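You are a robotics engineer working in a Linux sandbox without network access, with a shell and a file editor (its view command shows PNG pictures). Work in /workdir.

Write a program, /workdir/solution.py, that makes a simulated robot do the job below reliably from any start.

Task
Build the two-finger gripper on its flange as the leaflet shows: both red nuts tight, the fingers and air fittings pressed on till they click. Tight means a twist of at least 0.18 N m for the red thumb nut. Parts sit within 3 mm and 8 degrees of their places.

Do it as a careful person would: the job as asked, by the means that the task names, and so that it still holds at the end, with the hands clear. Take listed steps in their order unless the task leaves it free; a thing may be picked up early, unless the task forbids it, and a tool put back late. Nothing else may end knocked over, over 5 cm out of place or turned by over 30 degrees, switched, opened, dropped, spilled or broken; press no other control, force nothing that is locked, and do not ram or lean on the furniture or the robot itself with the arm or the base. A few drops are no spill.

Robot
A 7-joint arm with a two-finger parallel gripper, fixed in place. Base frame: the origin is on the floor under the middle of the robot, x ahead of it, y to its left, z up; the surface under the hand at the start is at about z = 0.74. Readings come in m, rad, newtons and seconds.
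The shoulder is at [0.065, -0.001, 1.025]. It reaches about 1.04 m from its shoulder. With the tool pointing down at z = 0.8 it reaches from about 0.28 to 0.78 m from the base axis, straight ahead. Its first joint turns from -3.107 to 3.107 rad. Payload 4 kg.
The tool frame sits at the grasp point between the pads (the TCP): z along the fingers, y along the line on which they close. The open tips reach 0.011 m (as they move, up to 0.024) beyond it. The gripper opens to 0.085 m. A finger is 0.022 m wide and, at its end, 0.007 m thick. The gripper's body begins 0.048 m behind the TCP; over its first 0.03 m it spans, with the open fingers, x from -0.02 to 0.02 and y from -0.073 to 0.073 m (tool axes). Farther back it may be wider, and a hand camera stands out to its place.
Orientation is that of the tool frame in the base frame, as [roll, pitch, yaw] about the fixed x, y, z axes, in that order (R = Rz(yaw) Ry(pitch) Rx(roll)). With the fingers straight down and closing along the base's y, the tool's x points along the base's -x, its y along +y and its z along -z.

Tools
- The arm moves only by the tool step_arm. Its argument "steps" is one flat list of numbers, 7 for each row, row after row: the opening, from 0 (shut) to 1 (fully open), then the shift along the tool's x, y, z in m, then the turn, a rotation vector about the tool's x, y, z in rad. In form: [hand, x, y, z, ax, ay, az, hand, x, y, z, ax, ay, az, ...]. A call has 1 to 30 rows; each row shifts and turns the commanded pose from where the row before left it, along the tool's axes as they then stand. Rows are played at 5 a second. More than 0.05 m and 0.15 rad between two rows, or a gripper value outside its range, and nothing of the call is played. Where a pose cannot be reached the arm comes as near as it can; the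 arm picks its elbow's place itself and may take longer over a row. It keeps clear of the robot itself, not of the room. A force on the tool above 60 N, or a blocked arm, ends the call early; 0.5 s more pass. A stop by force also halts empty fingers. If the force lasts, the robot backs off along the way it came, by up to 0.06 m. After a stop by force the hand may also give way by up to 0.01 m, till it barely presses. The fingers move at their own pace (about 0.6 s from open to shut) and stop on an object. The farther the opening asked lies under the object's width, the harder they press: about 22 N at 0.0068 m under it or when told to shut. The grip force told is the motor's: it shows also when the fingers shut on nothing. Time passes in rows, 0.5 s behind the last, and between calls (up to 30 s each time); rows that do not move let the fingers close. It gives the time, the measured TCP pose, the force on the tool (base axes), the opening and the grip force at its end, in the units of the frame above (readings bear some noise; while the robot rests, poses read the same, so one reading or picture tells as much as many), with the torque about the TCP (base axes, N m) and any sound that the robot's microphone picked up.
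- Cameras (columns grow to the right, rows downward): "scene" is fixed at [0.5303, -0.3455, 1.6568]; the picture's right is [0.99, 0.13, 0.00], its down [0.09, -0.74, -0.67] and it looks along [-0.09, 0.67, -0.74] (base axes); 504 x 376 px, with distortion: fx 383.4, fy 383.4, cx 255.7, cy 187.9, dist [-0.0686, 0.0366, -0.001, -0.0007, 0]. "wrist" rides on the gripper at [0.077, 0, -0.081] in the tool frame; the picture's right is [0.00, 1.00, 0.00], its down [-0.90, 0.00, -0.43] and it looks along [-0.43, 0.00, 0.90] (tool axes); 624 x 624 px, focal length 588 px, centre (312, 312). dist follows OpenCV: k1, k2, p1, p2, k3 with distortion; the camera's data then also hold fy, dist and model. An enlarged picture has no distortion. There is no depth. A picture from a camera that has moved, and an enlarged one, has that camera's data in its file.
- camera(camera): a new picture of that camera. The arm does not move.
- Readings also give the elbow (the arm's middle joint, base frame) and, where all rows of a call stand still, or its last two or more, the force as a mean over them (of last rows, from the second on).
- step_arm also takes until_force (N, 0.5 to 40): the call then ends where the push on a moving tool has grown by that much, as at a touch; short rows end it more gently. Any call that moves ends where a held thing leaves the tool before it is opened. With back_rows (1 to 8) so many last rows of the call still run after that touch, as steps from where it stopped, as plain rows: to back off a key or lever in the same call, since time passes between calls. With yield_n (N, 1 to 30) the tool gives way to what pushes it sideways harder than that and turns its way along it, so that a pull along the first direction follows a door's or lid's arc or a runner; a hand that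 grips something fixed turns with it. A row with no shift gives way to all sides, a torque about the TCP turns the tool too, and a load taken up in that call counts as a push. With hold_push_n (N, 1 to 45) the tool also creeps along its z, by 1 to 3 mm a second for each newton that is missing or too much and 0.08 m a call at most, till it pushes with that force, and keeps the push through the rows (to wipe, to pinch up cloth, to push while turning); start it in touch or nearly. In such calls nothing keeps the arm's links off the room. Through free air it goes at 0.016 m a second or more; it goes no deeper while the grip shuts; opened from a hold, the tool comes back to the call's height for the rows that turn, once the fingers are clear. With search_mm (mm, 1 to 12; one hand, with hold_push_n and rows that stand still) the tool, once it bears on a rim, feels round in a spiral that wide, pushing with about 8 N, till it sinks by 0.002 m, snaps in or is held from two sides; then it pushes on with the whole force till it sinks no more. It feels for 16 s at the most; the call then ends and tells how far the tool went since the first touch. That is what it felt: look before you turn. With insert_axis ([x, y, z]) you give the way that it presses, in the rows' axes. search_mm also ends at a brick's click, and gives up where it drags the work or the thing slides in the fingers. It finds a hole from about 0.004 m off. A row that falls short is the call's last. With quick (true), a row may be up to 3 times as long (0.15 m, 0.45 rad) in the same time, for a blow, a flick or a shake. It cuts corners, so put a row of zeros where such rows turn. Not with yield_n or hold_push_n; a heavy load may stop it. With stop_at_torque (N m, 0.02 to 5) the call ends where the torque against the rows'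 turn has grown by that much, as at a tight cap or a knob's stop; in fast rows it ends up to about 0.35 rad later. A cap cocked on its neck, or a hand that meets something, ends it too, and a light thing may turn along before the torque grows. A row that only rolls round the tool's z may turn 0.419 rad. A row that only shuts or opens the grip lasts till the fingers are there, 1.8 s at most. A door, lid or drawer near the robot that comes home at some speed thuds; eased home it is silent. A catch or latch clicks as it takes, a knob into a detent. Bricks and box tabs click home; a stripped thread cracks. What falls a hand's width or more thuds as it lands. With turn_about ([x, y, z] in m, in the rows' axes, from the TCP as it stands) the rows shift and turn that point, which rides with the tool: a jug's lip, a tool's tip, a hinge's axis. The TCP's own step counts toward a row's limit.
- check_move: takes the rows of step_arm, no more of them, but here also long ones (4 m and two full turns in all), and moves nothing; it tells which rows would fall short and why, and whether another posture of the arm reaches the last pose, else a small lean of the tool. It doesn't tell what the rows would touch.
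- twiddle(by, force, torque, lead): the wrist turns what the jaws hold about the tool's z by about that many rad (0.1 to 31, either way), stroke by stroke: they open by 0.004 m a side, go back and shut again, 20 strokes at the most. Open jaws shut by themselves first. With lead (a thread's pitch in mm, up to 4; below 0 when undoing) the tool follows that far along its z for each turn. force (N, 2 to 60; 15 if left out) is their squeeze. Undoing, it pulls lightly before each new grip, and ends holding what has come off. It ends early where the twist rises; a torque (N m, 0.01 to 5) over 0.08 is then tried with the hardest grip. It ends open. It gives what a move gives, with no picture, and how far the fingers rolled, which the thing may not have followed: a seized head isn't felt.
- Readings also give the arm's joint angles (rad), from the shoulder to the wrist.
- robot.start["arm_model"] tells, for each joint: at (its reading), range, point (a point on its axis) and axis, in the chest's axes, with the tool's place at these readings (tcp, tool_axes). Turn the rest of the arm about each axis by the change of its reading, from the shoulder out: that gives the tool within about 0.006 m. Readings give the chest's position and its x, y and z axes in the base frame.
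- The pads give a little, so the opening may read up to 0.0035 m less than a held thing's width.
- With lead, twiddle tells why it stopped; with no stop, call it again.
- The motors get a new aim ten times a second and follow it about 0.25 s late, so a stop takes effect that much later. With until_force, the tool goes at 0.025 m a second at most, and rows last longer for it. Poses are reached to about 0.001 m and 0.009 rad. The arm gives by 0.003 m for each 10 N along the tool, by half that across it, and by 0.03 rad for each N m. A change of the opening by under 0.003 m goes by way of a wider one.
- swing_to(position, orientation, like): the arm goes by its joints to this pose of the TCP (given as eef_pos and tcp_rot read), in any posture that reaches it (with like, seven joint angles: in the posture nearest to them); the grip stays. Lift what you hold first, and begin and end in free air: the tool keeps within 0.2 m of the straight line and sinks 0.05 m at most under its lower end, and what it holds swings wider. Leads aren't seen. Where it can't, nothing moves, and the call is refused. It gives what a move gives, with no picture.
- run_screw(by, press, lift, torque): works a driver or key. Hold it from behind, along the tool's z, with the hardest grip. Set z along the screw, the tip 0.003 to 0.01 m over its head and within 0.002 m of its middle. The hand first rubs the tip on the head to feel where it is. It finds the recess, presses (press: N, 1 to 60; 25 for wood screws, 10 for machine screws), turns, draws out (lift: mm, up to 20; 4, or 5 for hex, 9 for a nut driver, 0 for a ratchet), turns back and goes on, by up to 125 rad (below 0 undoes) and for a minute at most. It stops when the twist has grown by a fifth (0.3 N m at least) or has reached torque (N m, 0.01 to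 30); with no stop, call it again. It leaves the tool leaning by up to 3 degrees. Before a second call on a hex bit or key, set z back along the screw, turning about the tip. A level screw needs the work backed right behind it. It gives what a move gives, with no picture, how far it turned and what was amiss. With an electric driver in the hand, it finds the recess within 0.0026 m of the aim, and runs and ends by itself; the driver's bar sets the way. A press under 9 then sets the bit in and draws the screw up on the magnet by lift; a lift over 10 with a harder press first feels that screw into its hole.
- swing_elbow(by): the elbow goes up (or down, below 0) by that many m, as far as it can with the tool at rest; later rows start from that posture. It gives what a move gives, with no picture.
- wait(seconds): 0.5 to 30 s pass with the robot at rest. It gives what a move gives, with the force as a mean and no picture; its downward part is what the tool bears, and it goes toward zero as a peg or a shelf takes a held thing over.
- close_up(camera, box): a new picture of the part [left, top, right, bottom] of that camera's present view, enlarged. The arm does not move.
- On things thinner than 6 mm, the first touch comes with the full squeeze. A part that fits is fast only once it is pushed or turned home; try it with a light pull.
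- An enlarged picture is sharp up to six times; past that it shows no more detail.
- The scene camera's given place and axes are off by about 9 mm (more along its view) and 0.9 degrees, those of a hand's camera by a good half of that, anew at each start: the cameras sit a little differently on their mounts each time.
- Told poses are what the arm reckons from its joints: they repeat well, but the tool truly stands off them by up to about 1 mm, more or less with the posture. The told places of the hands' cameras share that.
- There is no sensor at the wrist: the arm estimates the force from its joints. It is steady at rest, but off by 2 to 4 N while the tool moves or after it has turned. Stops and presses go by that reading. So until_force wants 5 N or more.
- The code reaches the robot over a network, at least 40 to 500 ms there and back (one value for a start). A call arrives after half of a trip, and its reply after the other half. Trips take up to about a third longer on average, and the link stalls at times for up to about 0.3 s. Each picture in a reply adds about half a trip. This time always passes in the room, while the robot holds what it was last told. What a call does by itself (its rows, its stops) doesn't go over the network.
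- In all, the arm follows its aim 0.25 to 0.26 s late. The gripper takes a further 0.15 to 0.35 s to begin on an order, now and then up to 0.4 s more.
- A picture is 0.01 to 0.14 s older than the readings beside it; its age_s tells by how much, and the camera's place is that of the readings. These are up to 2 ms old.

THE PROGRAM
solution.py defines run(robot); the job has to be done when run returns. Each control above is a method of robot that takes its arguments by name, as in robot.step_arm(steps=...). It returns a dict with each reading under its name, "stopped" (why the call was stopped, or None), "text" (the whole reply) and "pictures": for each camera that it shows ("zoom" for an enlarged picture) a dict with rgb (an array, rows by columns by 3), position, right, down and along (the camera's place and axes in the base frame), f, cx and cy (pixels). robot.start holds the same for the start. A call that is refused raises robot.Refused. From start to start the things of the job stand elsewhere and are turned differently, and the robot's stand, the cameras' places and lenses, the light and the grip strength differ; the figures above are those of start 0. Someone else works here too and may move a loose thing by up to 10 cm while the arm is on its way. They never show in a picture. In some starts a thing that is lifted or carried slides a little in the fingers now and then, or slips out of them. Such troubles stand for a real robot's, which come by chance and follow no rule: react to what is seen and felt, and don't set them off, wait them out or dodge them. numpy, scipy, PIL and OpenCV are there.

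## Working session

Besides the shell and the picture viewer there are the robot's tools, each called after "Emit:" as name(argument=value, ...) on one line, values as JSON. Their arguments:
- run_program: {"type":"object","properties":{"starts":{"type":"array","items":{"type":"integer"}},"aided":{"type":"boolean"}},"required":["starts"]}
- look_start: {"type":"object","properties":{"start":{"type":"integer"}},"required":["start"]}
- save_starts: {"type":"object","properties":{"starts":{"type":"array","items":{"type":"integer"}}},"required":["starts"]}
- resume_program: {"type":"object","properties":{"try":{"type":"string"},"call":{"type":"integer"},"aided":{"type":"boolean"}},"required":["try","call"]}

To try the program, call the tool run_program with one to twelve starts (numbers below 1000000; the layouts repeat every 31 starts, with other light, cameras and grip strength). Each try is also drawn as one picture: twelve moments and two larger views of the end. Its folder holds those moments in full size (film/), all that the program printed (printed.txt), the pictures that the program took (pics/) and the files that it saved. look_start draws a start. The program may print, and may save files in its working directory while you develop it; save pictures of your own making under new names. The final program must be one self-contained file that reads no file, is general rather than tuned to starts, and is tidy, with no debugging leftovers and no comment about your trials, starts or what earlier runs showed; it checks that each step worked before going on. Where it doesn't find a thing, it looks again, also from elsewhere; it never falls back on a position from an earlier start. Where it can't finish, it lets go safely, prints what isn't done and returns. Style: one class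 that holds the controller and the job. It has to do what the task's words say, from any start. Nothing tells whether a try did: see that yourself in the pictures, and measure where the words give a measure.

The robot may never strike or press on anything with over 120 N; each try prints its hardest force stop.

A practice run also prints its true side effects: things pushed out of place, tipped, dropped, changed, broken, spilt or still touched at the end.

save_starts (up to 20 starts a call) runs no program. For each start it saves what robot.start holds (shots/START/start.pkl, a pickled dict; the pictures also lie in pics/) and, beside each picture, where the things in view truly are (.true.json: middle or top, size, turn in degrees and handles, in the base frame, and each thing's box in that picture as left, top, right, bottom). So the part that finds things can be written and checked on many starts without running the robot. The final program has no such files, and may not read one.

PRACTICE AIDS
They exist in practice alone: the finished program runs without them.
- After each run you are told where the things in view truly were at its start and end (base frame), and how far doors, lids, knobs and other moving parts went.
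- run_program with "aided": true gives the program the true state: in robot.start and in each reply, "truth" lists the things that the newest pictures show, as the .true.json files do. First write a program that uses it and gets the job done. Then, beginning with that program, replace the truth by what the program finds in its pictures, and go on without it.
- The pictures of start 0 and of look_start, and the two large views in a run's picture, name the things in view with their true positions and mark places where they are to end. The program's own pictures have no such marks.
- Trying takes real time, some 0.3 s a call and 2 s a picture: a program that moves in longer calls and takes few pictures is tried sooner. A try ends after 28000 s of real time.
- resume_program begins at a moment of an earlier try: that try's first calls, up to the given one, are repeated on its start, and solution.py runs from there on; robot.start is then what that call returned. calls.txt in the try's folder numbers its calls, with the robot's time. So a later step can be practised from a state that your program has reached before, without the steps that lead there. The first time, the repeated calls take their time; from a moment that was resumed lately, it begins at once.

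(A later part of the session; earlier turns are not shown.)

View /tmp/m.png

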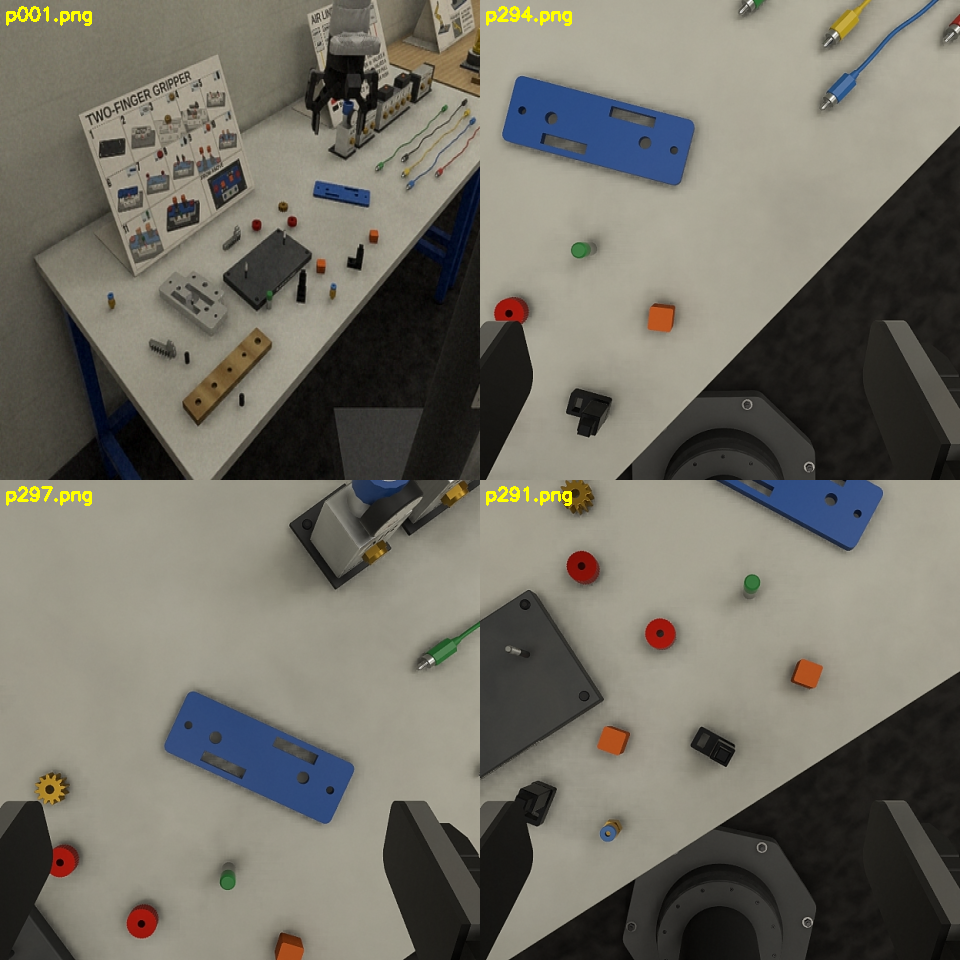

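```bash
cd /workdir/dev; wc -l *.py; cat build.sh; cat e_job.py
```

```text
    78 a_head.py
   109 b_solid.py
   148 c_models.py
   247 d2_find.py
   178 d2_find_v2.py
   184 d_vision.py
   819 e_job.py
   299 e_job_old.py
   660 e_job_v2.py
     5 ed.py
     8 jt.py
    54 ld.py
    32 lib0.py
     3 m.py
     9 mont.py
     5 ov.py
   131 pm.py
    14 rect.py
    26 t1.py
    24 t10.py
     6 t11.py
    12 t12.py
    25 t13.py
    18 t14.py
    13 t15.py
    15 t16.py
     6 t17.py
    13 t18.py
    10 t19.py
    24 t2.py
    31 t3.py
    21 t4.py
    19 t5.py
    18 t6.py
    23 t7.py
    16 t8.py
    31 t9.py
   119 z_dev.py
     3 z_drop1.py
    33 z_exp1.py
    19 z_exp2.py
    40 z_exp3.py
    25 z_exp3h.py
    20 z_exp4.py
    17 z_exp5.py
    16 z_exp6.py
    23 z_regrasp.py
  3649 total
#!/bin/bash
# build.sh [dev tails...]; without tails the DEV lines are stripped
cd /workdir/dev; cat a_head.py b_solid.py c_models.py d_vision.py d2_find.py e_job.py "$@" > ../solution.py
[ $# = 0 ] && sed -i '/# DEV$/d' ../solution.py
python -m py_compile ../solution.py


# ---------------------------------------------------------------- the job

def kind(colours, period, every=180, *pinches, drop=0.0):
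    """A kind of thing: its colours, the turn in degrees after which it looks the same, and how it is held.

    A pinch is the point between the fingertips, the line on which they close and the width there;
    it repeats every so many degrees. The part is let go drop mm above its seat.
    """
    return Record(colours=colours.split(), period=period, every=every, pinches=pinches, drop=drop)


X, Y, Z = np.eye(3)
PARTS = {
    "block": kind("brass", 180),
    "housing": kind("steel", 360, 180, ((0, -39.7, 14), Y, 32.5)),
    "cover": kind("blue", 180, 180, *[((x, 0, 6.2), Y, 58) for x in (0, 15, -15, 30, -30)]),
    "nut": kind("red", ROUND, 15, ((0, 0, 11), Y, 25.4), ((0, 0, 7.4), Z, 14.8)),
    "tip": kind("orange", 90, 90, ((0, 0, 11), Y, 20), ((0, 0, 9), Z, 17.9)),
    "pinion": kind("brass", 30, 30, ((0, 0, 10.5), apply(pose(yaw=15 * DEG), Y), 26.5), ((0, 0, 5.6), Z, 11.2), drop=6.3),
    "sensor": kind("green", ROUND, 15, ((0, 0, 28.5), Y, 13), ((0, 0, 17), Z, 34)),
    "fitting": kind("blue brass", 60, 15, ((0, 0, 15.5), Y, 15.5), ((0, 0, 14.5), Z, 28.9)),
    "finger": kind("black", 360, 90, ((0, 0, 27), Y, 15.9), ((0, 0, 24.5), Z, 49)),
    "dowel": kind("black", ROUND, 15, ((0, 0, 15.5), Y, 10), ((0, 0, 9.8), Z, 19.5), drop=1.6),
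    "rack": kind("steel", 360, 180, ((20, 0, 18), Y, 8), ((0, 0, 6.5), X, 60), ((-10, 0, 5.6), Z, 11.2)),
}
SNAPPING = "finger", "fitting"


def step_of(name, x, y, z, yaw, entry, host=None):
    """A step of the leaflet: the seat on the flange, how far above it the part first meets
    the others, and the earlier step whose part it has to match."""
    return Record(name=name, seat=pose(x, y, z, yaw * DEG), entry=entry, host=host)


LEAFLET = [
    step_of("housing", 0, 0, 0, 0, 34),
    step_of("pinion", 0, 0, 5.9, 0, 11.7),
    step_of("rack", 6, 18.8, 5.9, 0, 11.7, host=1),
    step_of("rack", -6, -18.8, 5.9, 180, 11.7, host=1),
    step_of("dowel", 42, 0, 5.6, 0, 12),
    step_of("dowel", -42, 0, 5.6, 0, 12),
    step_of("cover", 0, 0, 17.6, 0, 17.8),
    step_of("nut", 68, 0, 25.1, 0, 8.9),
    step_of("nut", -68, 0, 25.1, 0, 8.9),
    step_of("finger", 26, 0, 26.4, 0, 9, host=2),
    step_of("finger", -26, 0, 26.4, 180, 9, host=3),
    step_of("tip", 26, 0, 63.7, 0, 11.7, host=9),
    step_of("tip", -26, 0, 63.7, 0, 11.7, host=10),
    step_of("fitting", 34, -43, 9.7, 90, 7.9),
    step_of("fitting", -34, -43, 9.7, 90, 7.9),
    step_of("sensor", 0, -43, 5.6, 0, 12),
]

# The points, in the flange's axes, that the hand camera looks at to see the whole work area.
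SURVEY = [(0, 90), (-160, 90), (-320, 90), (-320, -90), (-160, -90), (0, -90), (170, -90), (340, -90), (340, 90), (170, 90)]
PITCH_RADIUS = 12.0
RACK_PLAY = 0.35
ATTEMPTS = 10


def likeliest_offset(misses):
    """Where a seat most likely is, relative to where it was seen, given the offsets that have missed it."""
    grid = np.mgrid[-20:21, -20:21].reshape(2, -1).T / 10
    chance = np.exp(-np.square(grid).sum(1) / (2 * 0.7 ** 2))
    for miss in misses:
        chance *= 1 - 0.9 * np.exp(-np.square(grid - miss).sum(1) / (2 * 0.45 ** 2))
    return grid[chance.argmax()]


class Builder:
    """Controls the arm and does the job."""

    def __init__(self, robot):
        self.robot = robot
        pieces = shapes()
        pieces["covered"] = pieces["housing"] + [(low + 17.6 * UP, high + 17.6 * UP, colour)
                                                 for low, high, colour in pieces["cover"]]
        self.models = {name: solid(some) for name, some in pieces.items()}
        self.rests = {name: resting_poses(self.models[name], PARTS[name].period) for name in PARTS}
        self.read(robot.start)
        self.aim, self.gap = self.hand, 85.0
        self.camera = inverse(self.hand) @ told_camera(robot.start["pictures"]["wrist"])
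        self.base = self.table = self.held = None
        self.built, self.loose, self.furniture = [], [], np.zeros((0, 3))
        self.goal, self.shunned, self.vain, self.fast = self.hand, [], [], False

    # ----- moving

    def read(self, reply):
        self.reply = reply
        self.hand = frame(Rotation.from_euler("xyz", reply["tcp_rot"]).as_matrix(), np.array(reply["eef_pos"]) * 1000)
        self.width = reply["finger_gap"] * 1000
        if "snap" in str(reply.get("heard")) or "pop" in str(reply.get("heard")):
            self.fast = str(reply["heard"]).rfind("snap") > str(reply["heard"]).rfind("pop")

    def play(self, poses, **options):
        """Takes the hand through the poses, a row for each. True if it ended at a touch that was asked for."""
        self.goal = poses[-1]
        for first in range(0, len(poses), 30):
            path, rows = [self.aim] + poses[first:first + 30], []
            for before, after in zip(path, path[1:]):
                step = inverse(before) @ after
                rows += [self.gap / 85, *step[:3, 3] / 1000, *turn_between(np.eye(4), step)]
            self.read(self.robot.step_arm(steps=[float(v) for v in rows], **options))
            stop = self.reply["stopped"]
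            if stop and "as was asked" not in stop:
                self.aim = self.hand
                raise RuntimeError(stop)
            self.aim = path[-1] if not stop else min(
                (blend(a, b, t) for a, b in zip(path, path[1:]) for t in np.linspace(0, 1, 6)),
                key=lambda p: np.linalg.norm(p[:3, 3] - self.hand[:3, 3]))
            if self.held and self.width < self.held.width / 2:
                raise RuntimeError("it slipped out of the fingers")
            if stop:
                return True
        return False

    def move(self, *goals, stride=40.0):
        """Moves through free air in straight lines, and comes to rest."""
        poses = [self.aim]
        for goal in goals:
            poses += path_between(poses[-1], goal, stride)
        self.play(poses[1:] + poses[-1:] * 2)
        short = np.linalg.norm(self.hand[:3, 3] - self.aim[:3, 3]) + 50 * np.linalg.norm(turn_between(self.hand, self.aim))
        self.aim = blend(self.aim, self.hand, 1.0 if short > 3 else 0.8)
        if short > 12:
            raise RuntimeError("the arm fell short of a pose")

    def feel(self, goal, stride=1.0, force=8.0):
        """Moves towards the goal until the push has grown by force. True if it has."""
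        return self.play(path_between(self.aim, goal, stride), until_force=force)

    def grip(self, gap):
        self.gap = float(np.clip(gap, 0, 85))
        self.play([self.aim])

    def unwind(self):
        """Turns the wrist back to the middle of its range."""
        self.play([self.aim @ pose(yaw=angle) for angle in np.linspace(0, self.reply["joint angles"][6], 10)[1:]])

    def swing(self, joints):
        """Keeps the hand's pose and takes the posture that is nearest to the joint angles."""
        angles = Rotation.from_matrix(self.aim[:3, :3]).as_euler("xyz")
        self.read(self.robot.swing_to(position=(self.aim[:3, 3] / 1000).tolist(), orientation=angles.tolist(),
                                      like=[float(angle) for angle in joints]))

    def straighten(self):
        """Takes the hand up and out of a strained pose, and brings a wrist that has flipped or wound up back."""
        with suppress(RuntimeError):
            self.move(raised(self.aim, np.clip(TABLE + 200 - self.aim[2, 3], 0, 60)), stride=10)
        joints, bearing = self.reply["joint angles"], azimuth(self.aim[:3, 3])
        if abs(joints[4]) > 130 * DEG or joints[5] < 0:
            bearing = min(bearing, 30 * DEG)
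            with suppress(RuntimeError):
                self.move(raised(self.aim, 60), hand_at(apply(pose(yaw=bearing), (450, 0, TABLE + 330))))
            self.swing(np.r_[bearing, self.robot.start["joint angles"][1:6], 0])
        elif abs(joints[6]) > 150 * DEG:
            self.unwind()
        if strain(self.aim):
            reach = np.clip(np.hypot(*self.aim[:2, 3]), 450, 700)
            self.move(hand_at(apply(pose(yaw=bearing), (reach, 0, TABLE + 200))), stride=25)

    def spare_elbow(self, goal):
        """Swings the elbow, where need be, so that it stays clear of the mast on the robot's stand."""
        joints = np.array(self.reply["joint angles"])
        swivel = joints[2] - np.array([0, 0.26 * (attitude(goal)[1] - attitude(self.aim)[1])])
        limit = 1.3 * (62 * DEG - max(azimuth(wrist_of(hand) + SHOULDER) for hand in (self.aim, goal)))
        change = min(max(0, -80 * DEG - swivel.min()), limit - swivel.max())
        if abs(change) > 3 * DEG:
            joints[[0, 2]] += (change + np.sign(change) * 5 * DEG) / 0.6
            try:
                self.swing(joints)
            except self.robot.Refused:
                self.read(self.robot.swing_elbow(by=0.03))

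    def outline(self, gap):
        """Boxes round the hand and what it holds."""
        if not self.held:
            return hand_boxes(gap)
        corners = apply(self.held.place, self.models[self.held.name].hull)
        return np.vstack([hand_boxes(self.held.width), np.r_[corners.min(0), corners.max(0)]])

    def travel(self, goal):
        """Goes up, across above everything that stands on the table, and down to the goal."""
        boxes, points = self.outline(self.gap), self.obstacles()
        hanging = max(-(boxes.reshape(-1, 2, 3) * end[2, :3]).min(1).sum(1).min() for end in (self.aim, goal))
        for height in TABLE + hanging + np.arange(60, 300, 15):
            up, over = (raised(end, max(0, height - end[2, 3])) for end in (self.aim, goal))
            if all(clearance(hand, boxes, points) > 10 for hand in path_between(up, over, 15)):
                break
        if np.linalg.norm(goal[:2, 3] - self.aim[:2, 3]) < 15 and np.linalg.norm(turn_between(self.aim, goal)) < 0.15:
            return self.move(goal, stride=20)
        self.move(up, stride=25)
        self.spare_elbow(goal)
        self.move(over, goal, stride=30 if self.held else 40)

    def clear_above(self, hand, least=60):
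        """The first pose, at least so far above this one, in which the open hand is well clear."""
        points = self.obstacles()
        return raised(hand, next((by for by in range(least, 150, 10)
                                  if clearance(raised(hand, by), hand_boxes(85), points) > 8), 150))

    # ----- looking

    def look(self):
        view = view_of(self.robot.camera(camera="wrist")["pictures"]["wrist"], self.hand @ self.camera)
        view.fingers = [(solid(pads(self.width) + links(self.width), spacing=30), self.hand)]
        return view

    def closer(self, view, points):
        """The view and, if the points fill little of it, an enlarged picture of them."""
        pixels = np.clip(project(view, points), 0, 623)
        half = int(max(np.ptp(pixels, axis=0).max() / 2 + 16, 52))
        if half > 240:
            return [view]
        u, v = np.clip((pixels.min(0) + pixels.max(0)) / 2, half, 624 - half).astype(int).tolist()
        reply = self.robot.close_up(camera="wrist", box=[u - half, v - half, u + half, v + half])
        zoom = view_of(reply["pictures"]["zoom"], view.camera)
        zoom.fingers = view.fingers
        return [view, zoom]

    def look_at(self, target, distance=400.0):
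        """A view of the target from above, and from a distance that keeps the hand over the leaflet."""
        hands = []
        for tilt in sorted(range(0, 70, 5), key=lambda tilt: abs(tilt - 26)):
            hand = leaning_out(target, tilt * DEG)
            hand = pose(*target - apply(hand @ self.camera, distance * UP)) @ hand
            hands.append(raised(hand, max(0, TABLE + distance - 110 - hand[2, 3])))
        self.gap = 85.0
        self.travel(min(hands, key=strain))
        return self.look()

    def calibrate(self, view):
        """Finds how the camera truly sits on the hand, from where it sees the pads. True if that is clear."""
        model, spread, view.fingers = solid(pads(self.width)), (5, 5, 5, DEG, DEG, DEG), []
        tries = search(model, [pose(*depth * view.camera[:3, 2]) @ self.hand for depth in range(-30, 31, 3)],
                       view, 15, 0.7, level=False)
        best = max((fit(model, place, [view], spread=spread) for place in tries), key=lambda r: r.score)
        corners = apply(best.place, model.hull)
        zooms = [self.closer(view, corners[side * model.hull[:, 1] > 0])[-1] for side in (1, -1)]
        best = fit(model, best.place, [view] + zooms, spread=spread)
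        if best.score > 0.7:
            self.camera = inverse(best.place) @ view.camera
        return best.score > 0.7

    def find_flange(self):
        """Finds the flange roughly, in the scene picture or else from the hand, then closely."""
        picture = self.robot.close_up(camera="scene", box=[0, 0, 504, 376])["pictures"]["zoom"]
        for angle in None, 40, 0, 80, -40:
            view = view_of(picture, told_camera(picture)) if angle is None else self.look_at(
                apply(pose(yaw=angle * DEG), (600, 0, TABLE)), 550)
            contrast, rough = spot_flange(view)
            if contrast < 0.5 or not any(self.calibrate(self.look_at(apply(rough, (x, 90, -16)))) for x in (0, 120, -120)):
                continue
            views = [self.look_at(apply(rough, (x, y, -16))) for x, y in ((-40, -60), (60, 40))]
            found = recognise(self.models["flange"], [rough @ pose(yaw=a * DEG) for a in range(-8, 9, 2)], views, 40)
            if found.score > 0.6:
                self.base = fit(self.models["flange"], found.place, views).place
                return
        raise RuntimeError("the flange was not found")

    def lying_at(self, name, spot, views, others, rests):
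        """For each of the resting poses, the best fit of a part that lies so near the spot."""
        model = self.models[name]
        return [recognise(model, all_round(spot, rest, PARTS[name].period, 6 if model.radius > 50 else 10),
< truncated lines 322-590 >
...   self.grip(width + room)
        self.move(raised(self.aim, 20), self.clear_above(self.aim), stride=10)

    def measure(self):
        """Looks how the held part sits in the fingers, where it may have slid. The view, or None if unclear."""
        held, model, view = self.held, self.models[self.held.name], self.look()
        axes, place, others = self.hand[:3, :3], self.hand @ self.held.place, self.assembly()
        corners, pivot = apply(place, model.hull), apply(place, held.point)
        views = self.closer(view, np.vstack([corners + 4 * axes[:, 0], corners - 4 * axes[:, 0]]))
        unmoved = fit(model, place, views, others, spread=(1.5, FIXED, 0.1, FIXED, 2 * DEG, FIXED), axes=axes)
        slid = [unmoved]
        for depth in -6, -3, 0, 3, 6:
            places = [pose(*depth * view.camera[:3, 2]) @ turned_about(place, pivot, tilt * DEG * axes[:, 1])
                      for tilt in range(-30, 31, 5)]
            slid += [fit(model, start, views, others, most=200, spread=(3, 0.5, 3, FIXED, 5 * DEG, FIXED), axes=axes)
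                     for start in search(model, places, views[-1], 8, 0.5, level=False, keep=1)]
        spread = 1.5, 0.3, 0.1, 0.5 * DEG, 2 * DEG, DEG if PARTS[held.name].period > ROUND else FIXED
        found, slid = (fit(model, rough.place, views, others, 0.2, spread, axes) for rough in (unmoved, best_of(slid)))
        self.note("held " + held.name, found, model, views, place, axes)  # DEV
        if slid.score > found.score + 0.1:
            found = slid
            self.note("slid " + held.name, found, model, views, place, axes)  # DEV
        if found.score < 0.35:
            return None
        held.place = inverse(self.hand) @ found.place
        return view

    def park(self, plan=None):
        """Sets the held part down on a free spot of the table."""
        self.held.cost, name = 0.0, self.held.name
        plan = plan or self.plan_parking([self.held])
        if plan:
            place = plan.place
        else:
            place = hand_at(self.free_spots(self.models[name].radius)[0]) @ self.held.place
            place = on_table(self.models[name], place)
        self.travel(raised(place, 30) @ inverse(self.held.place))
        self.measure()
        if self.awkward(place @ inverse(self.held.place), self.held.width + 10, self.obstacles()) == np.inf:
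            place = on_table(self.models[name], self.hand @ self.held.place)
        self.move(raised(place, 15) @ inverse(self.held.place), stride=10)
        self.feel(raised(place, -10) @ inverse(self.held.place), force=6)
        self.release(10)
        self.loose.append(Record(name=name, place=place, propped=False))

    def rake(self, part):
        """Draws the nearer end of a part that is out of reach towards the robot, with the shut fingers."""
        model = self.models[part.name]
        dots, middle = apply(part.place, model.dots), apply(part.place, model.middle)
        outward, points = unit(np.r_[middle[:2], 0]), self.obstacles(middle, part)
        across, starts = (dots - middle) @ np.cross(UP, outward), []
        for share, lean in product((0.7, -0.7, 0.4, -0.4, 0), (35, 45, 55)):
            edge = dots[np.abs(across - share * np.abs(across).max()) < 8]
            behind = edge[(edge @ outward).argmax()] + 18 * outward
            hand = leaning_out(np.r_[behind[:2], TABLE + 6.7], lean * DEG) @ pose(z=5 - tip_reach(0))
            starts.append((self.awkward(hand, 0, points) + lean / 10 + behind @ outward / 2 - 40 * abs(share), hand))
        cost, hand = min(starts, key=lambda start: start[0])
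        if cost == np.inf:
            raise RuntimeError("the fingers cannot get at it")
        self.gap = 0.0
        self.travel(raised(hand, 40))
        if self.feel(hand, stride=3) and self.hand[2, 3] > hand[2, 3] + 2:
            raise RuntimeError("the fingers met something on their way down")
        self.feel(pose(*-55 * outward) @ hand, stride=4, force=15)
        self.move(pose(*5 * outward) @ self.aim, pose(*5 * outward) @ raised(self.aim, 60), stride=15)
        self.survey()

    def fetch(self, step):
        """Picks a part up so that it can go into its seat, after standing it up or moving it if need be."""
        for _ in range(12):
            parts = [part for part in self.loose if part.name == step.name]
            if not parts:
                raise RuntimeError("it was not found")
            plans = [(self.plan(part, step), part) for part in [part for part in parts if part.propped] or parts]
            plan, part = min(plans, key=lambda p: p[0].cost + 50 * (p[0].seat is None) if p[0] else np.inf)
            self.planned(part, plan)  # DEV
            ready = plan and self.clear_above(part.place @ inverse(plan.hold.place))
            if plan and ready[2, 2] < -0.85:
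                self.gap = 85.0
                self.travel(ready)
                if not self.inspect(part, self.look()):
                    continue
            elif not self.inspect(part, self.look_at(apply(part.place, self.models[part.name].middle), 200)):
                continue
            if not plan:
                self.rake(part)
                continue
            self.pick(part, plan.hold)
            if plan.seat is not None:
                return plan.seat
            self.park(plan)
        raise RuntimeError("no way was found to take it")

    def refit_host(self, host, view, others=()):
        """Sees where a part that can slide or turn in the housing stands now."""
        views = self.closer(view, apply(self.base @ host.place, self.models[host.name].hull))
        slide, spin = (0.4, 5 * DEG) if host.name == "pinion" else (2, 0.5 * DEG)
        found = self.refit_built(host, views, others, spread=(slide, 0.4, 0.1, 0.2 * DEG, 0.2 * DEG, spin))
        if found.score > 0.5 and found.count > 40:
            host.place = found.place

    def matched(self, step, seat):
        """The seat, shifted to suit the part that this one meshes with or goes on."""
        if step.host is None:
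            return seat
        host = self.built[step.host]
        if host.name == "pinion":
            return seat @ pose(-PITCH_RADIUS * wrap(yaw_of(host.place), 30 * DEG), -RACK_PLAY)
        return pose(*apply(host.place @ inverse(host.seat), seat[:3, 3])[:2] - seat[:2, 3]) @ seat

    def hand_for(self, seat, above=0.0):
        return self.base @ raised(seat, above) @ inverse(self.held.place)

    def height_over(self, seat):
        return apply(inverse(self.base @ seat) @ self.hand @ self.held.place, self.held.point)[2] - self.held.point[2]

    def press_home(self, step, seat):
        """Lowers the held part until it bears, and helps it on where that is safe. True if it went in."""
        drop, snaps = PARTS[step.name].drop, step.name in SNAPPING

        def is_in():
            return self.fast if snaps else self.height_over(seat) < (step.entry - 1.2 if step.name == "nut" else drop + 2)

        self.fast = False
        self.move(self.hand_for(seat, step.entry + 3), stride=5)
        self.feel(self.hand_for(seat, drop or -2.5))
        if not is_in() and step.name in ("dowel", "fitting", "sensor"):
            self.inserted(step, seat, "spiral", self.height_over(seat))  # DEV
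            self.read(self.robot.step_arm(steps=[0.0] * 14, hold_push_n=14 if snaps else 8, search_mm=2.5,
                                          insert_axis=(-self.hand[2, :3]).tolist()))
            self.aim = self.hand
        for force in (12, 18) if step.name not in ("rack", "nut") else ():
            if not is_in() and self.height_over(seat) < step.entry - 1.5:
                self.inserted(step, seat, f"push {force}", self.height_over(seat))  # DEV
                self.feel(self.hand_for(seat, drop or -8), force=force)
        return is_in()

    def insert(self, step, seat):
        """Puts the held part into its seat; after each miss it looks again and aims a little aside."""
        misses = []
        while len(misses) < 7:
            self.travel(self.hand_for(seat, step.entry + 12))
            view, part = self.measure(), [(self.models[step.name], self.hand @ self.held.place)]
            if not view:
                raise RuntimeError("it cannot be made out between the fingers")
            self.refit_base(view, part)
            if step.host is not None:
                self.refit_host(self.built[step.host], view, part)
            target = self.matched(step, seat)
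            if self.seating_cost(self.held, raised(target, 1.5), step.entry, self.obstacles(self.hand[:3, 3])) == np.inf:
                raise RuntimeError("it has slid too far in the fingers")
            aside = likeliest_offset(misses)
            done = self.press_home(step, pose(*aside) @ target)
            self.inserted(step, pose(*aside) @ target, aside, self.height_over(seat))  # DEV
            offset = apply(inverse(self.base) @ self.hand @ self.held.place, self.held.point) - apply(target, self.held.point)
            if done:
                if abs(offset[0] + target[0, 3] - seat[0, 3]) > {"rack": 0.7, "finger": 1.8}.get(step.name, np.inf):
                    self.feel(self.hand_for(seat, 0.7 * (step.name == "rack")), stride=0.7)
                    return seat
                return target
            misses.append(offset[:2])
            self.move(raised(self.aim, step.entry + 5 - self.height_over(seat)), stride=5)
        raise RuntimeError("it does not go in")

    def tighten(self):
        """Turns the nut down until the twist is well over what counts as tight; else takes it off again."""
        for by in [31] * 12 + [-31] * 12:
            self.read(self.robot.twiddle(by=by, force=15, torque=0.25 if by > 0 else 0.6, lead=float(np.sign(by))))
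            self.aim, self.gap, stop = self.hand, self.width, str(self.reply["stopped"])
            self.fast = by > 0 and "torque asked for" in stop
            if self.fast:
                return
            if "nothing" in stop or by < 0 and self.width < self.held.width + 3:
                break
        self.grip(0)
        raise RuntimeError("it does not get tight")

    def is_home(self, name, place, seat):
        """Whether a part at a pose, given in the flange's axes, sits in the seat."""
        model, error = self.models[name], inverse(seat) @ place
        return ((np.abs(apply(error, model.middle) - model.middle) < (2.5, 2.5, 4)).all() and error[2, 2] > np.cos(6 * DEG)
                and abs(wrap(yaw_of(error), PARTS[name].period * DEG)) < 7.6 * DEG)

    def is_seated(self, part, view):
        """Fits a part that was put in, and tells whether it sits in its place."""
        self.refit_base(view)
        corners = apply(self.base @ raised(part.place, 2), self.models[part.name].hull)
        found = self.refit_built(part, self.closer(view, corners))
        seated = found.score > 0.55 and self.is_home(part.name, found.place, part.seat)
        if seated:
            part.place = found.place
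        return seated

    # ----- the steps

    def put_in(self, step):
        """Fetches the part of a step, puts it in, and checks that it sits there."""
        for part in self.loose:
            place = inverse(self.base) @ part.place
            if (part.name == step.name and (self.fast or step.name not in (*SNAPPING, "nut"))
                    and self.is_home(part.name, place, step.seat)):
                self.loose = [other for other in self.loose if other is not part]
                return self.built.append(Record(name=step.name, seat=step.seat, place=place))
        if step.name in ("housing", "finger"):
            view = self.look_at(apply(self.base, (0, 0, 20)), 220)
            self.refit_base(view)
            if step.host is not None:
                self.refit_host(self.built[step.host], view)
        seat = self.fetch(step)
        part = Record(name=step.name, seat=seat, place=self.insert(step, seat))
        if step.name == "nut":
            self.tighten()
        self.built.append(part)
        self.release(5)
        if step.name == "nut":
            self.unwind()
        self.grip(85)
        if not self.is_seated(part, self.look()) and not any(
                self.is_seated(part, view) for view in self.look_round(apply(self.base, seat[:3, 3]))):
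            self.built.pop()
            raise RuntimeError("it does not sit in its place")

    def recover(self):
        """Gets clear after a trouble, and sets down what is still in the hand."""
        if self.held and self.width < self.held.width / 2:
            self.held = None
        if not self.held:
            self.grip(self.width + 6)
        self.straighten()
        if self.held:
            self.park()

    def do(self, number):
        """Does a step of the leaflet; after a trouble it gets clear, looks again and starts anew."""
        self.fast = False
        for attempt in range(ATTEMPTS):
            try:
                if attempt:
                    self.recover()
                    self.survey(attempt)
                if len(self.built) == number:
                    self.put_in(LEAFLET[number])
                return
            except (RuntimeError, self.robot.Refused) as trouble:
                print(f"Step {number + 1}, {LEAFLET[number].name}: {trouble}")
                self.shunned.append(self.goal)
        raise RuntimeError(f"the {LEAFLET[number].name} could not be fitted")

    def withdraw(self):
        """Lets go of what is held, on the table if that can be done, and takes the hand clear."""
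        for _ in range(3):
            with suppress(RuntimeError, self.robot.Refused):
                self.recover()
                return self.move(raised(self.aim, max(0, TABLE + 220 - self.aim[2, 3])))
        with suppress(RuntimeError, self.robot.Refused):
            if self.held:
                self.feel(raised(self.aim, TABLE - self.aim[2, 3]), stride=3)
                self.release(10)

    def review(self):
        """Looks at the finished gripper, and names the outer parts that are not seen in their places."""
        doubtful = [part for part in self.built if part.name not in ("housing", "pinion", "rack", "dowel")]
        for side in (-60, -60), (60, -60), (0, 70):
            if doubtful:
                view = self.look_at(apply(self.base, (*side, 30)), 260)
                doubtful = [part for part in doubtful if not self.is_seated(part, view)]
        if doubtful:
            print(f"Not seen in place at the end: {', '.join(part.name for part in doubtful)}.")

    def run(self):
        try:
            self.find_flange()
            self.survey()
            for number in range(len(LEAFLET)):
                self.do(number)
            self.review()
        except (RuntimeError, self.robot.Refused) as trouble:
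            left = ", ".join(step.name for step in LEAFLET[len(self.built):]) or "none"
            print(f"Stopped: {trouble}. Parts not fitted: {left}.")
        self.withdraw()


def run(robot):
    Builder(robot).run()
```

```bash
cd /workdir/dev; sed -n 245,525p e_job.py
```

```text
            self.camera = inverse(best.place) @ view.camera
        return best.score > 0.7

    def find_flange(self):
        """Finds the flange roughly, in the scene picture or else from the hand, then closely."""
        picture = self.robot.close_up(camera="scene", box=[0, 0, 504, 376])["pictures"]["zoom"]
        for angle in None, 40, 0, 80, -40:
            view = view_of(picture, told_camera(picture)) if angle is None else self.look_at(
                apply(pose(yaw=angle * DEG), (600, 0, TABLE)), 550)
            contrast, rough = spot_flange(view)
            if contrast < 0.5 or not any(self.calibrate(self.look_at(apply(rough, (x, 90, -16)))) for x in (0, 120, -120)):
                continue
            views = [self.look_at(apply(rough, (x, y, -16))) for x, y in ((-40, -60), (60, 40))]
            found = recognise(self.models["flange"], [rough @ pose(yaw=a * DEG) for a in range(-8, 9, 2)], views, 40)
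            if found.score > 0.6:
                self.base = fit(self.models["flange"], found.place, views).place
                return
        raise RuntimeError("the flange was not found")

    def lying_at(self, name, spot, views, others, rests):
        """For each of the resting poses, the best fit of a part that lies so near the spot."""
        model = self.models[name]
        return [recognise(model, all_round(spot, rest, PARTS[name].period, 6 if model.radius > 50 else 10),
                          views, 10 + min(model.radius / 2, 28), others) for rest in rests]

    def is_new(self, name, result):
        """Whether a fit is neither a known thing nor a faint likeness that was looked into in vain."""
        model = self.models[name]
        middles = [apply(at, model.middle) for body, at in self.things() if body is model]
        middles += [middle for other, middle in self.vain if other == name and result.score < 0.8]
        return all(np.linalg.norm(middle - apply(result.place, model.middle)) > model.radius / 2 for middle in middles)

    def survey(self, round_=0):
        """Looks over the table for the parts. Later rounds look from elsewhere, and allow for a fallen part."""
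        shift = 45 * np.array([np.cos(2.4 * round_), np.sin(2.4 * round_)]) * (round_ > 0)
        views = [self.look_at(apply(self.base, (*shift + spot, -16))) for spot in SURVEY]
        self.table, self.loose, missing = chart(views, self.base), [], 0
        needed = [step.name for step in LEAFLET[len(self.built):]] + ["block"]
        for name, about in PARTS.items():
            model, wanted, known = self.models[name], needed.count(name), self.things()
            fallen = round_ > 0 and name == needed[0]
            spots = likely_spots(self.table, about.colours, model.radius, known, wanted + 6 + round_) if wanted else []
            found = [best_of(self.lying_at(name, (*spot[:2], TABLE), views, known, self.rests[name][:9 if fallen else 1]))
                     for spot in spots]
            for result in sorted(found, key=lambda result: -result.score):
                if wanted and result.score > 0.6 and self.is_new(name, result):
                    wanted -= 1
                    self.loose.append(Record(name=name, place=on_table(model, result.place), propped=False))
                    self.seen(name, result)  # DEV
            missing += wanted * fallen
        self.free = self.table.top & ~taken(self.table, self.things())
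        self.furniture = furniture(self.table, self.things())
        if missing:
            self.find_propped(LEAFLET[len(self.built)], views, round_)

    def look_round(self, spot, round_=0):
        """Three close views of a spot, from different sides."""
        return [self.look_at(apply(pose(*spot, round_ + k * 120 * DEG), (50, 0, 0)), 230) for k in range(3)]

    def find_propped(self, step, views, round_):
        """Looks for a part that has fallen on or against the assembly or another thing, or into its seat."""
        model, period, known = self.models[step.name], PARTS[step.name].period, self.things()
        downs = [-rest[2, :3] for rest in self.rests[step.name]]
        downs = distinct(downs + list(unit(np.random.default_rng(round_).normal(size=(600, 3)))), period)
        found = []
        for spot in [*odd_spots(self.table, views, known, model.radius)[:3], apply(self.base @ step.seat, model.middle)]:
            views = self.look_round(spot, round_)
            places = [place for down in downs for place in all_round(spot, lying(model, down), period, 15)]
            places = [pose(*spot - apply(place, model.middle)) @ place for place in places]
            results = [recognise(model, [raised(place, depth) for place in places], views, 10 + model.radius / 3, known, True)
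                       for depth in (-8, 0, 8)]
            found += [result for result in results if self.is_new(step.name, result)]
            self.note("propped " + step.name, best_of(results), model, views, pose(*spot))  # DEV
            if found and best_of(found).score > 0.75:
                break
        if found and best_of(found).score > 0.55:
            self.loose.append(Record(name=step.name, place=best_of(found).place, propped=True))

    def assembly(self, but=None):
        if self.base is None:
            return []
        return [(self.models["flange"], self.base)] + [(self.models[part.name], self.base @ part.place)
                                                       for part in self.built if part is not but]

    def things(self, but=None):
        return self.assembly() + [(self.models[part.name], part.place) for part in self.loose if part is not but]

    def obstacles(self, near=None, but=None):
        points = np.vstack([self.furniture] + [apply(place, model.dots) for model, place in self.things(but)])
        if near is None:
            return points
        return points[np.linalg.norm(points[:, :2] - near[:2], axis=1) < 180 + 2.5 * (points[:, 2] - TABLE)]

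    def refit_base(self, view, others=()):
        """Fits the big parts of the assembly, which tell best where it is."""
        names = [part.name for part in self.built]
        model = self.models["covered" if "cover" in names else "housing" if names else "flange"]
        small = [thing for thing, name in zip(self.assembly()[1:], names) if name not in ("housing", "cover")]
        result = fit(model, self.base, [view], [*others, *small], slack=2, most=900,
                     spread=(0.7, 0.7, 0.3, 0.1 * DEG, 0.1 * DEG, 0.3 * DEG))
        self.note("base", result, model, [view], self.base)  # DEV
        if result.score > 0.5:
            self.base = result.place

    def refit_built(self, part, views, others=(), spread=(0.5, 0.5, 2, DEG, DEG, 3 * DEG)):
        """Fits a part of the assembly; the pose that results is in the flange's axes."""
        spread = np.array(spread) * [1, 1, 1, 1, 1, 1 if PARTS[part.name].period > ROUND else 0.01]
        result = fit(self.models[part.name], self.base @ part.place, views, [*others, *self.assembly(part)],
                     spread=spread, axes=self.base[:3, :3])
        self.note("built " + part.name, result, self.models[part.name], views, self.base @ part.place, self.base[:3, :3])  # DEV
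        result.place = inverse(self.base) @ result.place
        return result

    # ----- planning

    def awkward(self, hand, gap, points):
        """How hard a pose of the hand among the points is; infinite if it cannot be taken."""
        pad, rest = lowest(hand, gap)
        if hand[2, 2] > -0.45 or pad < TABLE - 7 or rest < TABLE + 5 or strain(hand) or strain(raised(hand, 60)):
            return np.inf
        room = clearance(hand, hand_boxes(gap), points)
        failures = sum(np.linalg.norm(hand[:2, 3] - other[:2, 3]) < 25 and np.abs(hand - other)[:3, :3].max() < 0.2
                       for other in self.shunned)
        lean, roll = attitude(hand)
        cost = max(0, 4 - room) ** 2 + 2 * max(0, TABLE - pad) + np.linalg.norm(lean) / DEG / 5 + abs(roll) / 4
        return cost + 8 * failures if room > -0.5 else np.inf

    def holds(self, part, shifts=(0, -4, 4, -7, 7)):
        """The ways to take a part where it lies, the easiest first. place is the part's pose in the hand.

        The pinch lies 5 mm behind the ends of the pads, less where the ground is in the way, and
        one of the shifts off their middle.
        """
        model, about = self.models[part.name], PARTS[part.name]
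        near, own = self.obstacles(part.place[:3, 3], part), apply(part.place, model.dots)
        floor, found = own[:, 2].min(), []
        for rank, (point, line, width) in enumerate(about.pinches):
            lines = [line, -line] if line[2] else [apply(pose(yaw=a * DEG), line) for a in range(0, 360, about.every)]
            for closing, pitch, shift in product(lines @ part.place[:3, :3].T, range(-60, 61, 15), shifts):
                bank = np.arcsin(np.clip(closing[2], -1, 1))
                if abs(bank) > (40 if part.propped else 27) * DEG:
                    continue
                hand = (pose(*apply(part.place, point), azimuth(closing) - np.pi / 2) @ turn(bank * X)
                        @ turn(pitch * DEG * Y) @ pose(shift, 0, tip_reach(width) - 5) @ DOWN)
                hand = raised(hand, max(0, floor + 1 - lowest(hand, width)[0]))
                x, y, z = apply(inverse(hand) @ part.place, point)
                cover = min(11 - abs(x), tip_reach(width) - z)
                for gap, narrow in ((width + 10, 0), (width + 5, 2)) if cover > 1.5 and abs(y) < 1.5 else ():
                    cost = self.awkward(hand, gap, near) + narrow + rank + 3 * (5 - cover) + abs(bank / DEG) + abs(shift) / 2
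                    if cost < np.inf and clearance(hand, hand_boxes(gap), own) > 0:
                        found.append(Record(name=part.name, place=inverse(hand) @ part.place, point=point,
                                            width=width, gap=gap, cost=cost))
        return sorted(found, key=lambda hold: hold.cost)

    def seating_cost(self, hold, seat, entry, points):
        """How hard it is to put a part that is held so into the seat, with a free view of it."""
        hand = self.base @ raised(seat, PARTS[hold.name].drop) @ inverse(hold.place)
        lean = np.arccos(np.clip(-hold.place[2, 2], -1, 1)) / DEG
        if lean > 50 or hold.name == "nut" and (lean > 4 or np.hypot(*apply(hold.place, hold.point)[:2]) > 2):
            return np.inf
        cost = self.awkward(hand, hold.width + 5, points)
        if cost < np.inf:
            eye, hull = raised(hand @ self.camera, entry + 12)[:3, 3], self.models[hold.name].hull[::8]
            sight = apply(self.base @ raised(seat, entry + 12), hull) - eye
            cost += 6 * sum((cast(body, at, eye, unit(sight))[0] < np.linalg.norm(sight, axis=1)).mean()
                            for body, at in self.assembly()[8:])
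        return cost

    def plan_seating(self, holds, step):
        """The best of the holds for a step, with the seat turned to suit it, or None."""
        points, costs, best = self.obstacles(apply(self.base, step.seat[:3, 3])), {}, Record(cost=np.inf)
        for hold in takewhile(lambda hold: hold.cost < best.cost, holds):
            for spin in range(0, 360, PARTS[step.name].period):
                seat = step.seat @ pose(yaw=spin * DEG)
                key = tuple(np.round((seat @ inverse(hold.place))[:3] * [20, 20, 20, 1]).flat)
                if key not in costs:
                    costs[key] = self.seating_cost(hold, seat, step.entry, points)
                if hold.cost + costs[key] < best.cost:
                    best = Record(cost=hold.cost + costs[key], hold=hold, seat=seat)
        return best if best.cost < np.inf else None

    def free_spots(self, radius):
        """A few points of the table, the best first, with room round them and in easy reach."""
        cells, spots = self.table.cells, []
        room = ndimage.distance_transform_edt(self.free & ~footprints(self.table, self.things(), 2)) * CELL
        merit = (np.minimum(room, radius + 55) - 0.02 * np.linalg.norm(cells - self.base[:3, 3], axis=2)
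                 - np.maximum(0, np.abs(np.hypot(cells[..., 0], cells[..., 1]) - 630) - 70) / 2)
        for _ in range(4):
            spots.append(cells[np.unravel_index(merit.argmax(), merit.shape)] * [1, 1, 0] + TABLE * UP)
            merit[np.linalg.norm(cells - spots[-1], axis=2) < 60] = -np.inf
        return spots

    def parkings(self, holds, rest, spot):
        """For each turn on a spot of the table, the best of the holds to set a part down in a resting pose."""
        points, tried, best = self.obstacles(spot), set(), {}
        spins = [rest @ pose(yaw=a * DEG) for a in range(0, 360, 360 if rest[2, 2] > 0.99 else PARTS[holds[0].name].period)]
        for hold in holds:
            slopes = [(spun @ inverse(hold.place))[2] for spun in spins]
            k = min(range(len(spins)), key=lambda k: (round(abs(slopes[k][1]), 1), slopes[k][2]))
            key = hold.width, *np.round(slopes[k] * [20, 20, 20, 1])
            for yaw in range(0, 360, 30) if key not in tried and abs(slopes[k][1]) < 0.5 else ():
                place, least = pose(*spot, yaw * DEG) @ spins[k], best[yaw].cost if yaw in best else np.inf
                cost = hold.cost + 10 * abs(place[:2, 2] @ unit(spot[:2]))
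                if cost < least:
                    cost += self.awkward(place @ inverse(hold.place), hold.width + 10, points)
                if cost < least:
                    best[yaw] = Record(cost=cost, hold=hold, seat=None, place=place)
            tried.add(key)
        return sorted(best.values(), key=lambda plan: plan.cost)

    def plan_parking(self, holds, least=None):
        """The best way to set a part down as upright as it can be (at least so much), or None.

        A part that lies head down is turned by a quarter, from where it tips onto its foot.
        One that has to stay lying is laid so that the next grip can get it more upright.
        """
        if not holds:
            return None
        name, model = holds[0].name, self.models[holds[0].name]
        rests = self.rests[name] + [lying(model, unit(rest[2, 2] * rest[2, :3] - UP))
                                    for rest in self.rests[name] if -0.9 < rest[2, 2] < -0.2]
        rests = sorted((rest for rest in rests if least is None or rest[2, 2] > least), key=lambda rest: -round(rest[2, 2], 1))
        for rest, spot in product(rests, self.free_spots(model.radius)):
            for plan in self.parkings(holds, rest, spot)[:4]:
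                if rest[2, 2] > 0.85 or least is not None or self.plan_parking(
                        self.holds(Record(name=name, place=plan.place, propped=False)), rest[2, 2] + 0.3):
                    return plan
        return None

    def plan(self, part, step):
        """How to take a part: straight to its seat, else to a better place on the table; None if neither."""
        if part.place[2, 2] < 0.99:
            return self.plan_parking(self.holds(part))
        for shifts in (0,), (-4, 4, -7, 7):
            holds = self.holds(part, shifts)
            plan = self.plan_seating(holds, step) or self.plan_parking(holds, 0.99)
            if plan:
                return plan
        return None

    # ----- handling

    def inspect(self, part, view):
        """Updates the pose of a loose part from a close view. True if it lies about as it was thought to."""
        model, before, others = self.models[part.name], part.place, self.things(part)
        middle = apply(before, model.middle)
        spins = [0] if PARTS[part.name].period == ROUND and abs(before[2, 2]) > 0.99 else range(-9, 10, 3)
        guesses = [recognise(model, [turned_about(before, middle, spin * DEG * UP) for spin in spins],
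                             [view], 12, others, part.propped)]
        if not part.propped:
            guesses += self.lying_at(part.name, (*middle[:2], TABLE), [view], others, self.rests[part.name])
        guess = best_of(guesses)
        self.note("guess " + part.name + str([round(float(g.score), 2) for g in guesses]), guess, model, [view], before)  # DEV
        fits = []
        if guess.score > 0.55:
            views = self.closer(view, apply(guess.place, model.hull))
            spread = (2, 2, 1, 3 * DEG, 3 * DEG, 3 * DEG) if part.propped else (
                2, 2, 0.05, 0.02 * DEG, 0.02 * DEG, 3 * DEG if len(spins) > 1 else FIXED)
            fits = [fit(model, rival.place, views, others, spread=spread,
                        prior=before if part.propped else on_table(model, rival.place))
                    for rival in guesses if rival.score > guess.score - 0.2]
        found = max(fits, default=None, key=lambda result: (result.score - 0.45) * result.count
                    * (1.15 if np.linalg.norm(turn_between(before, result.place)) < 0.2 else 1))
        if found: self.note("loose " + part.name + str([(round(float(g.score), 2), g.count) for g in fits]).replace(" ", ""), found, model, views, before)  # DEV
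        if not found or found.score < 0.55:
            self.vain.append((part.name, middle))
            raise RuntimeError("it is not where it was seen")
        part.place = found.place
        return (np.linalg.norm(apply(part.place, model.middle) - middle) < 3
                and np.linalg.norm(turn_between(before, part.place)) < 0.1)

    def pick(self, part, hold):
        goal = part.place @ inverse(hold.place)
        self.gap = hold.gap
        if np.linalg.norm(goal[:2, 3] - self.aim[:2, 3]) > 15 or np.linalg.norm(turn_between(self.aim, goal)) > 0.15:
            self.travel(self.clear_above(goal))
        self.move(raised(goal, self.aim[2, 3] - goal[2, 3]), raised(goal, 30))
        if self.feel(goal, stride=4, force=10) and self.hand[2, 3] > goal[2, 3] + 2:
            raise RuntimeError("the fingers met something on their way down")
        self.grip(0)
        if abs(self.width - hold.width) > 2.5:
```

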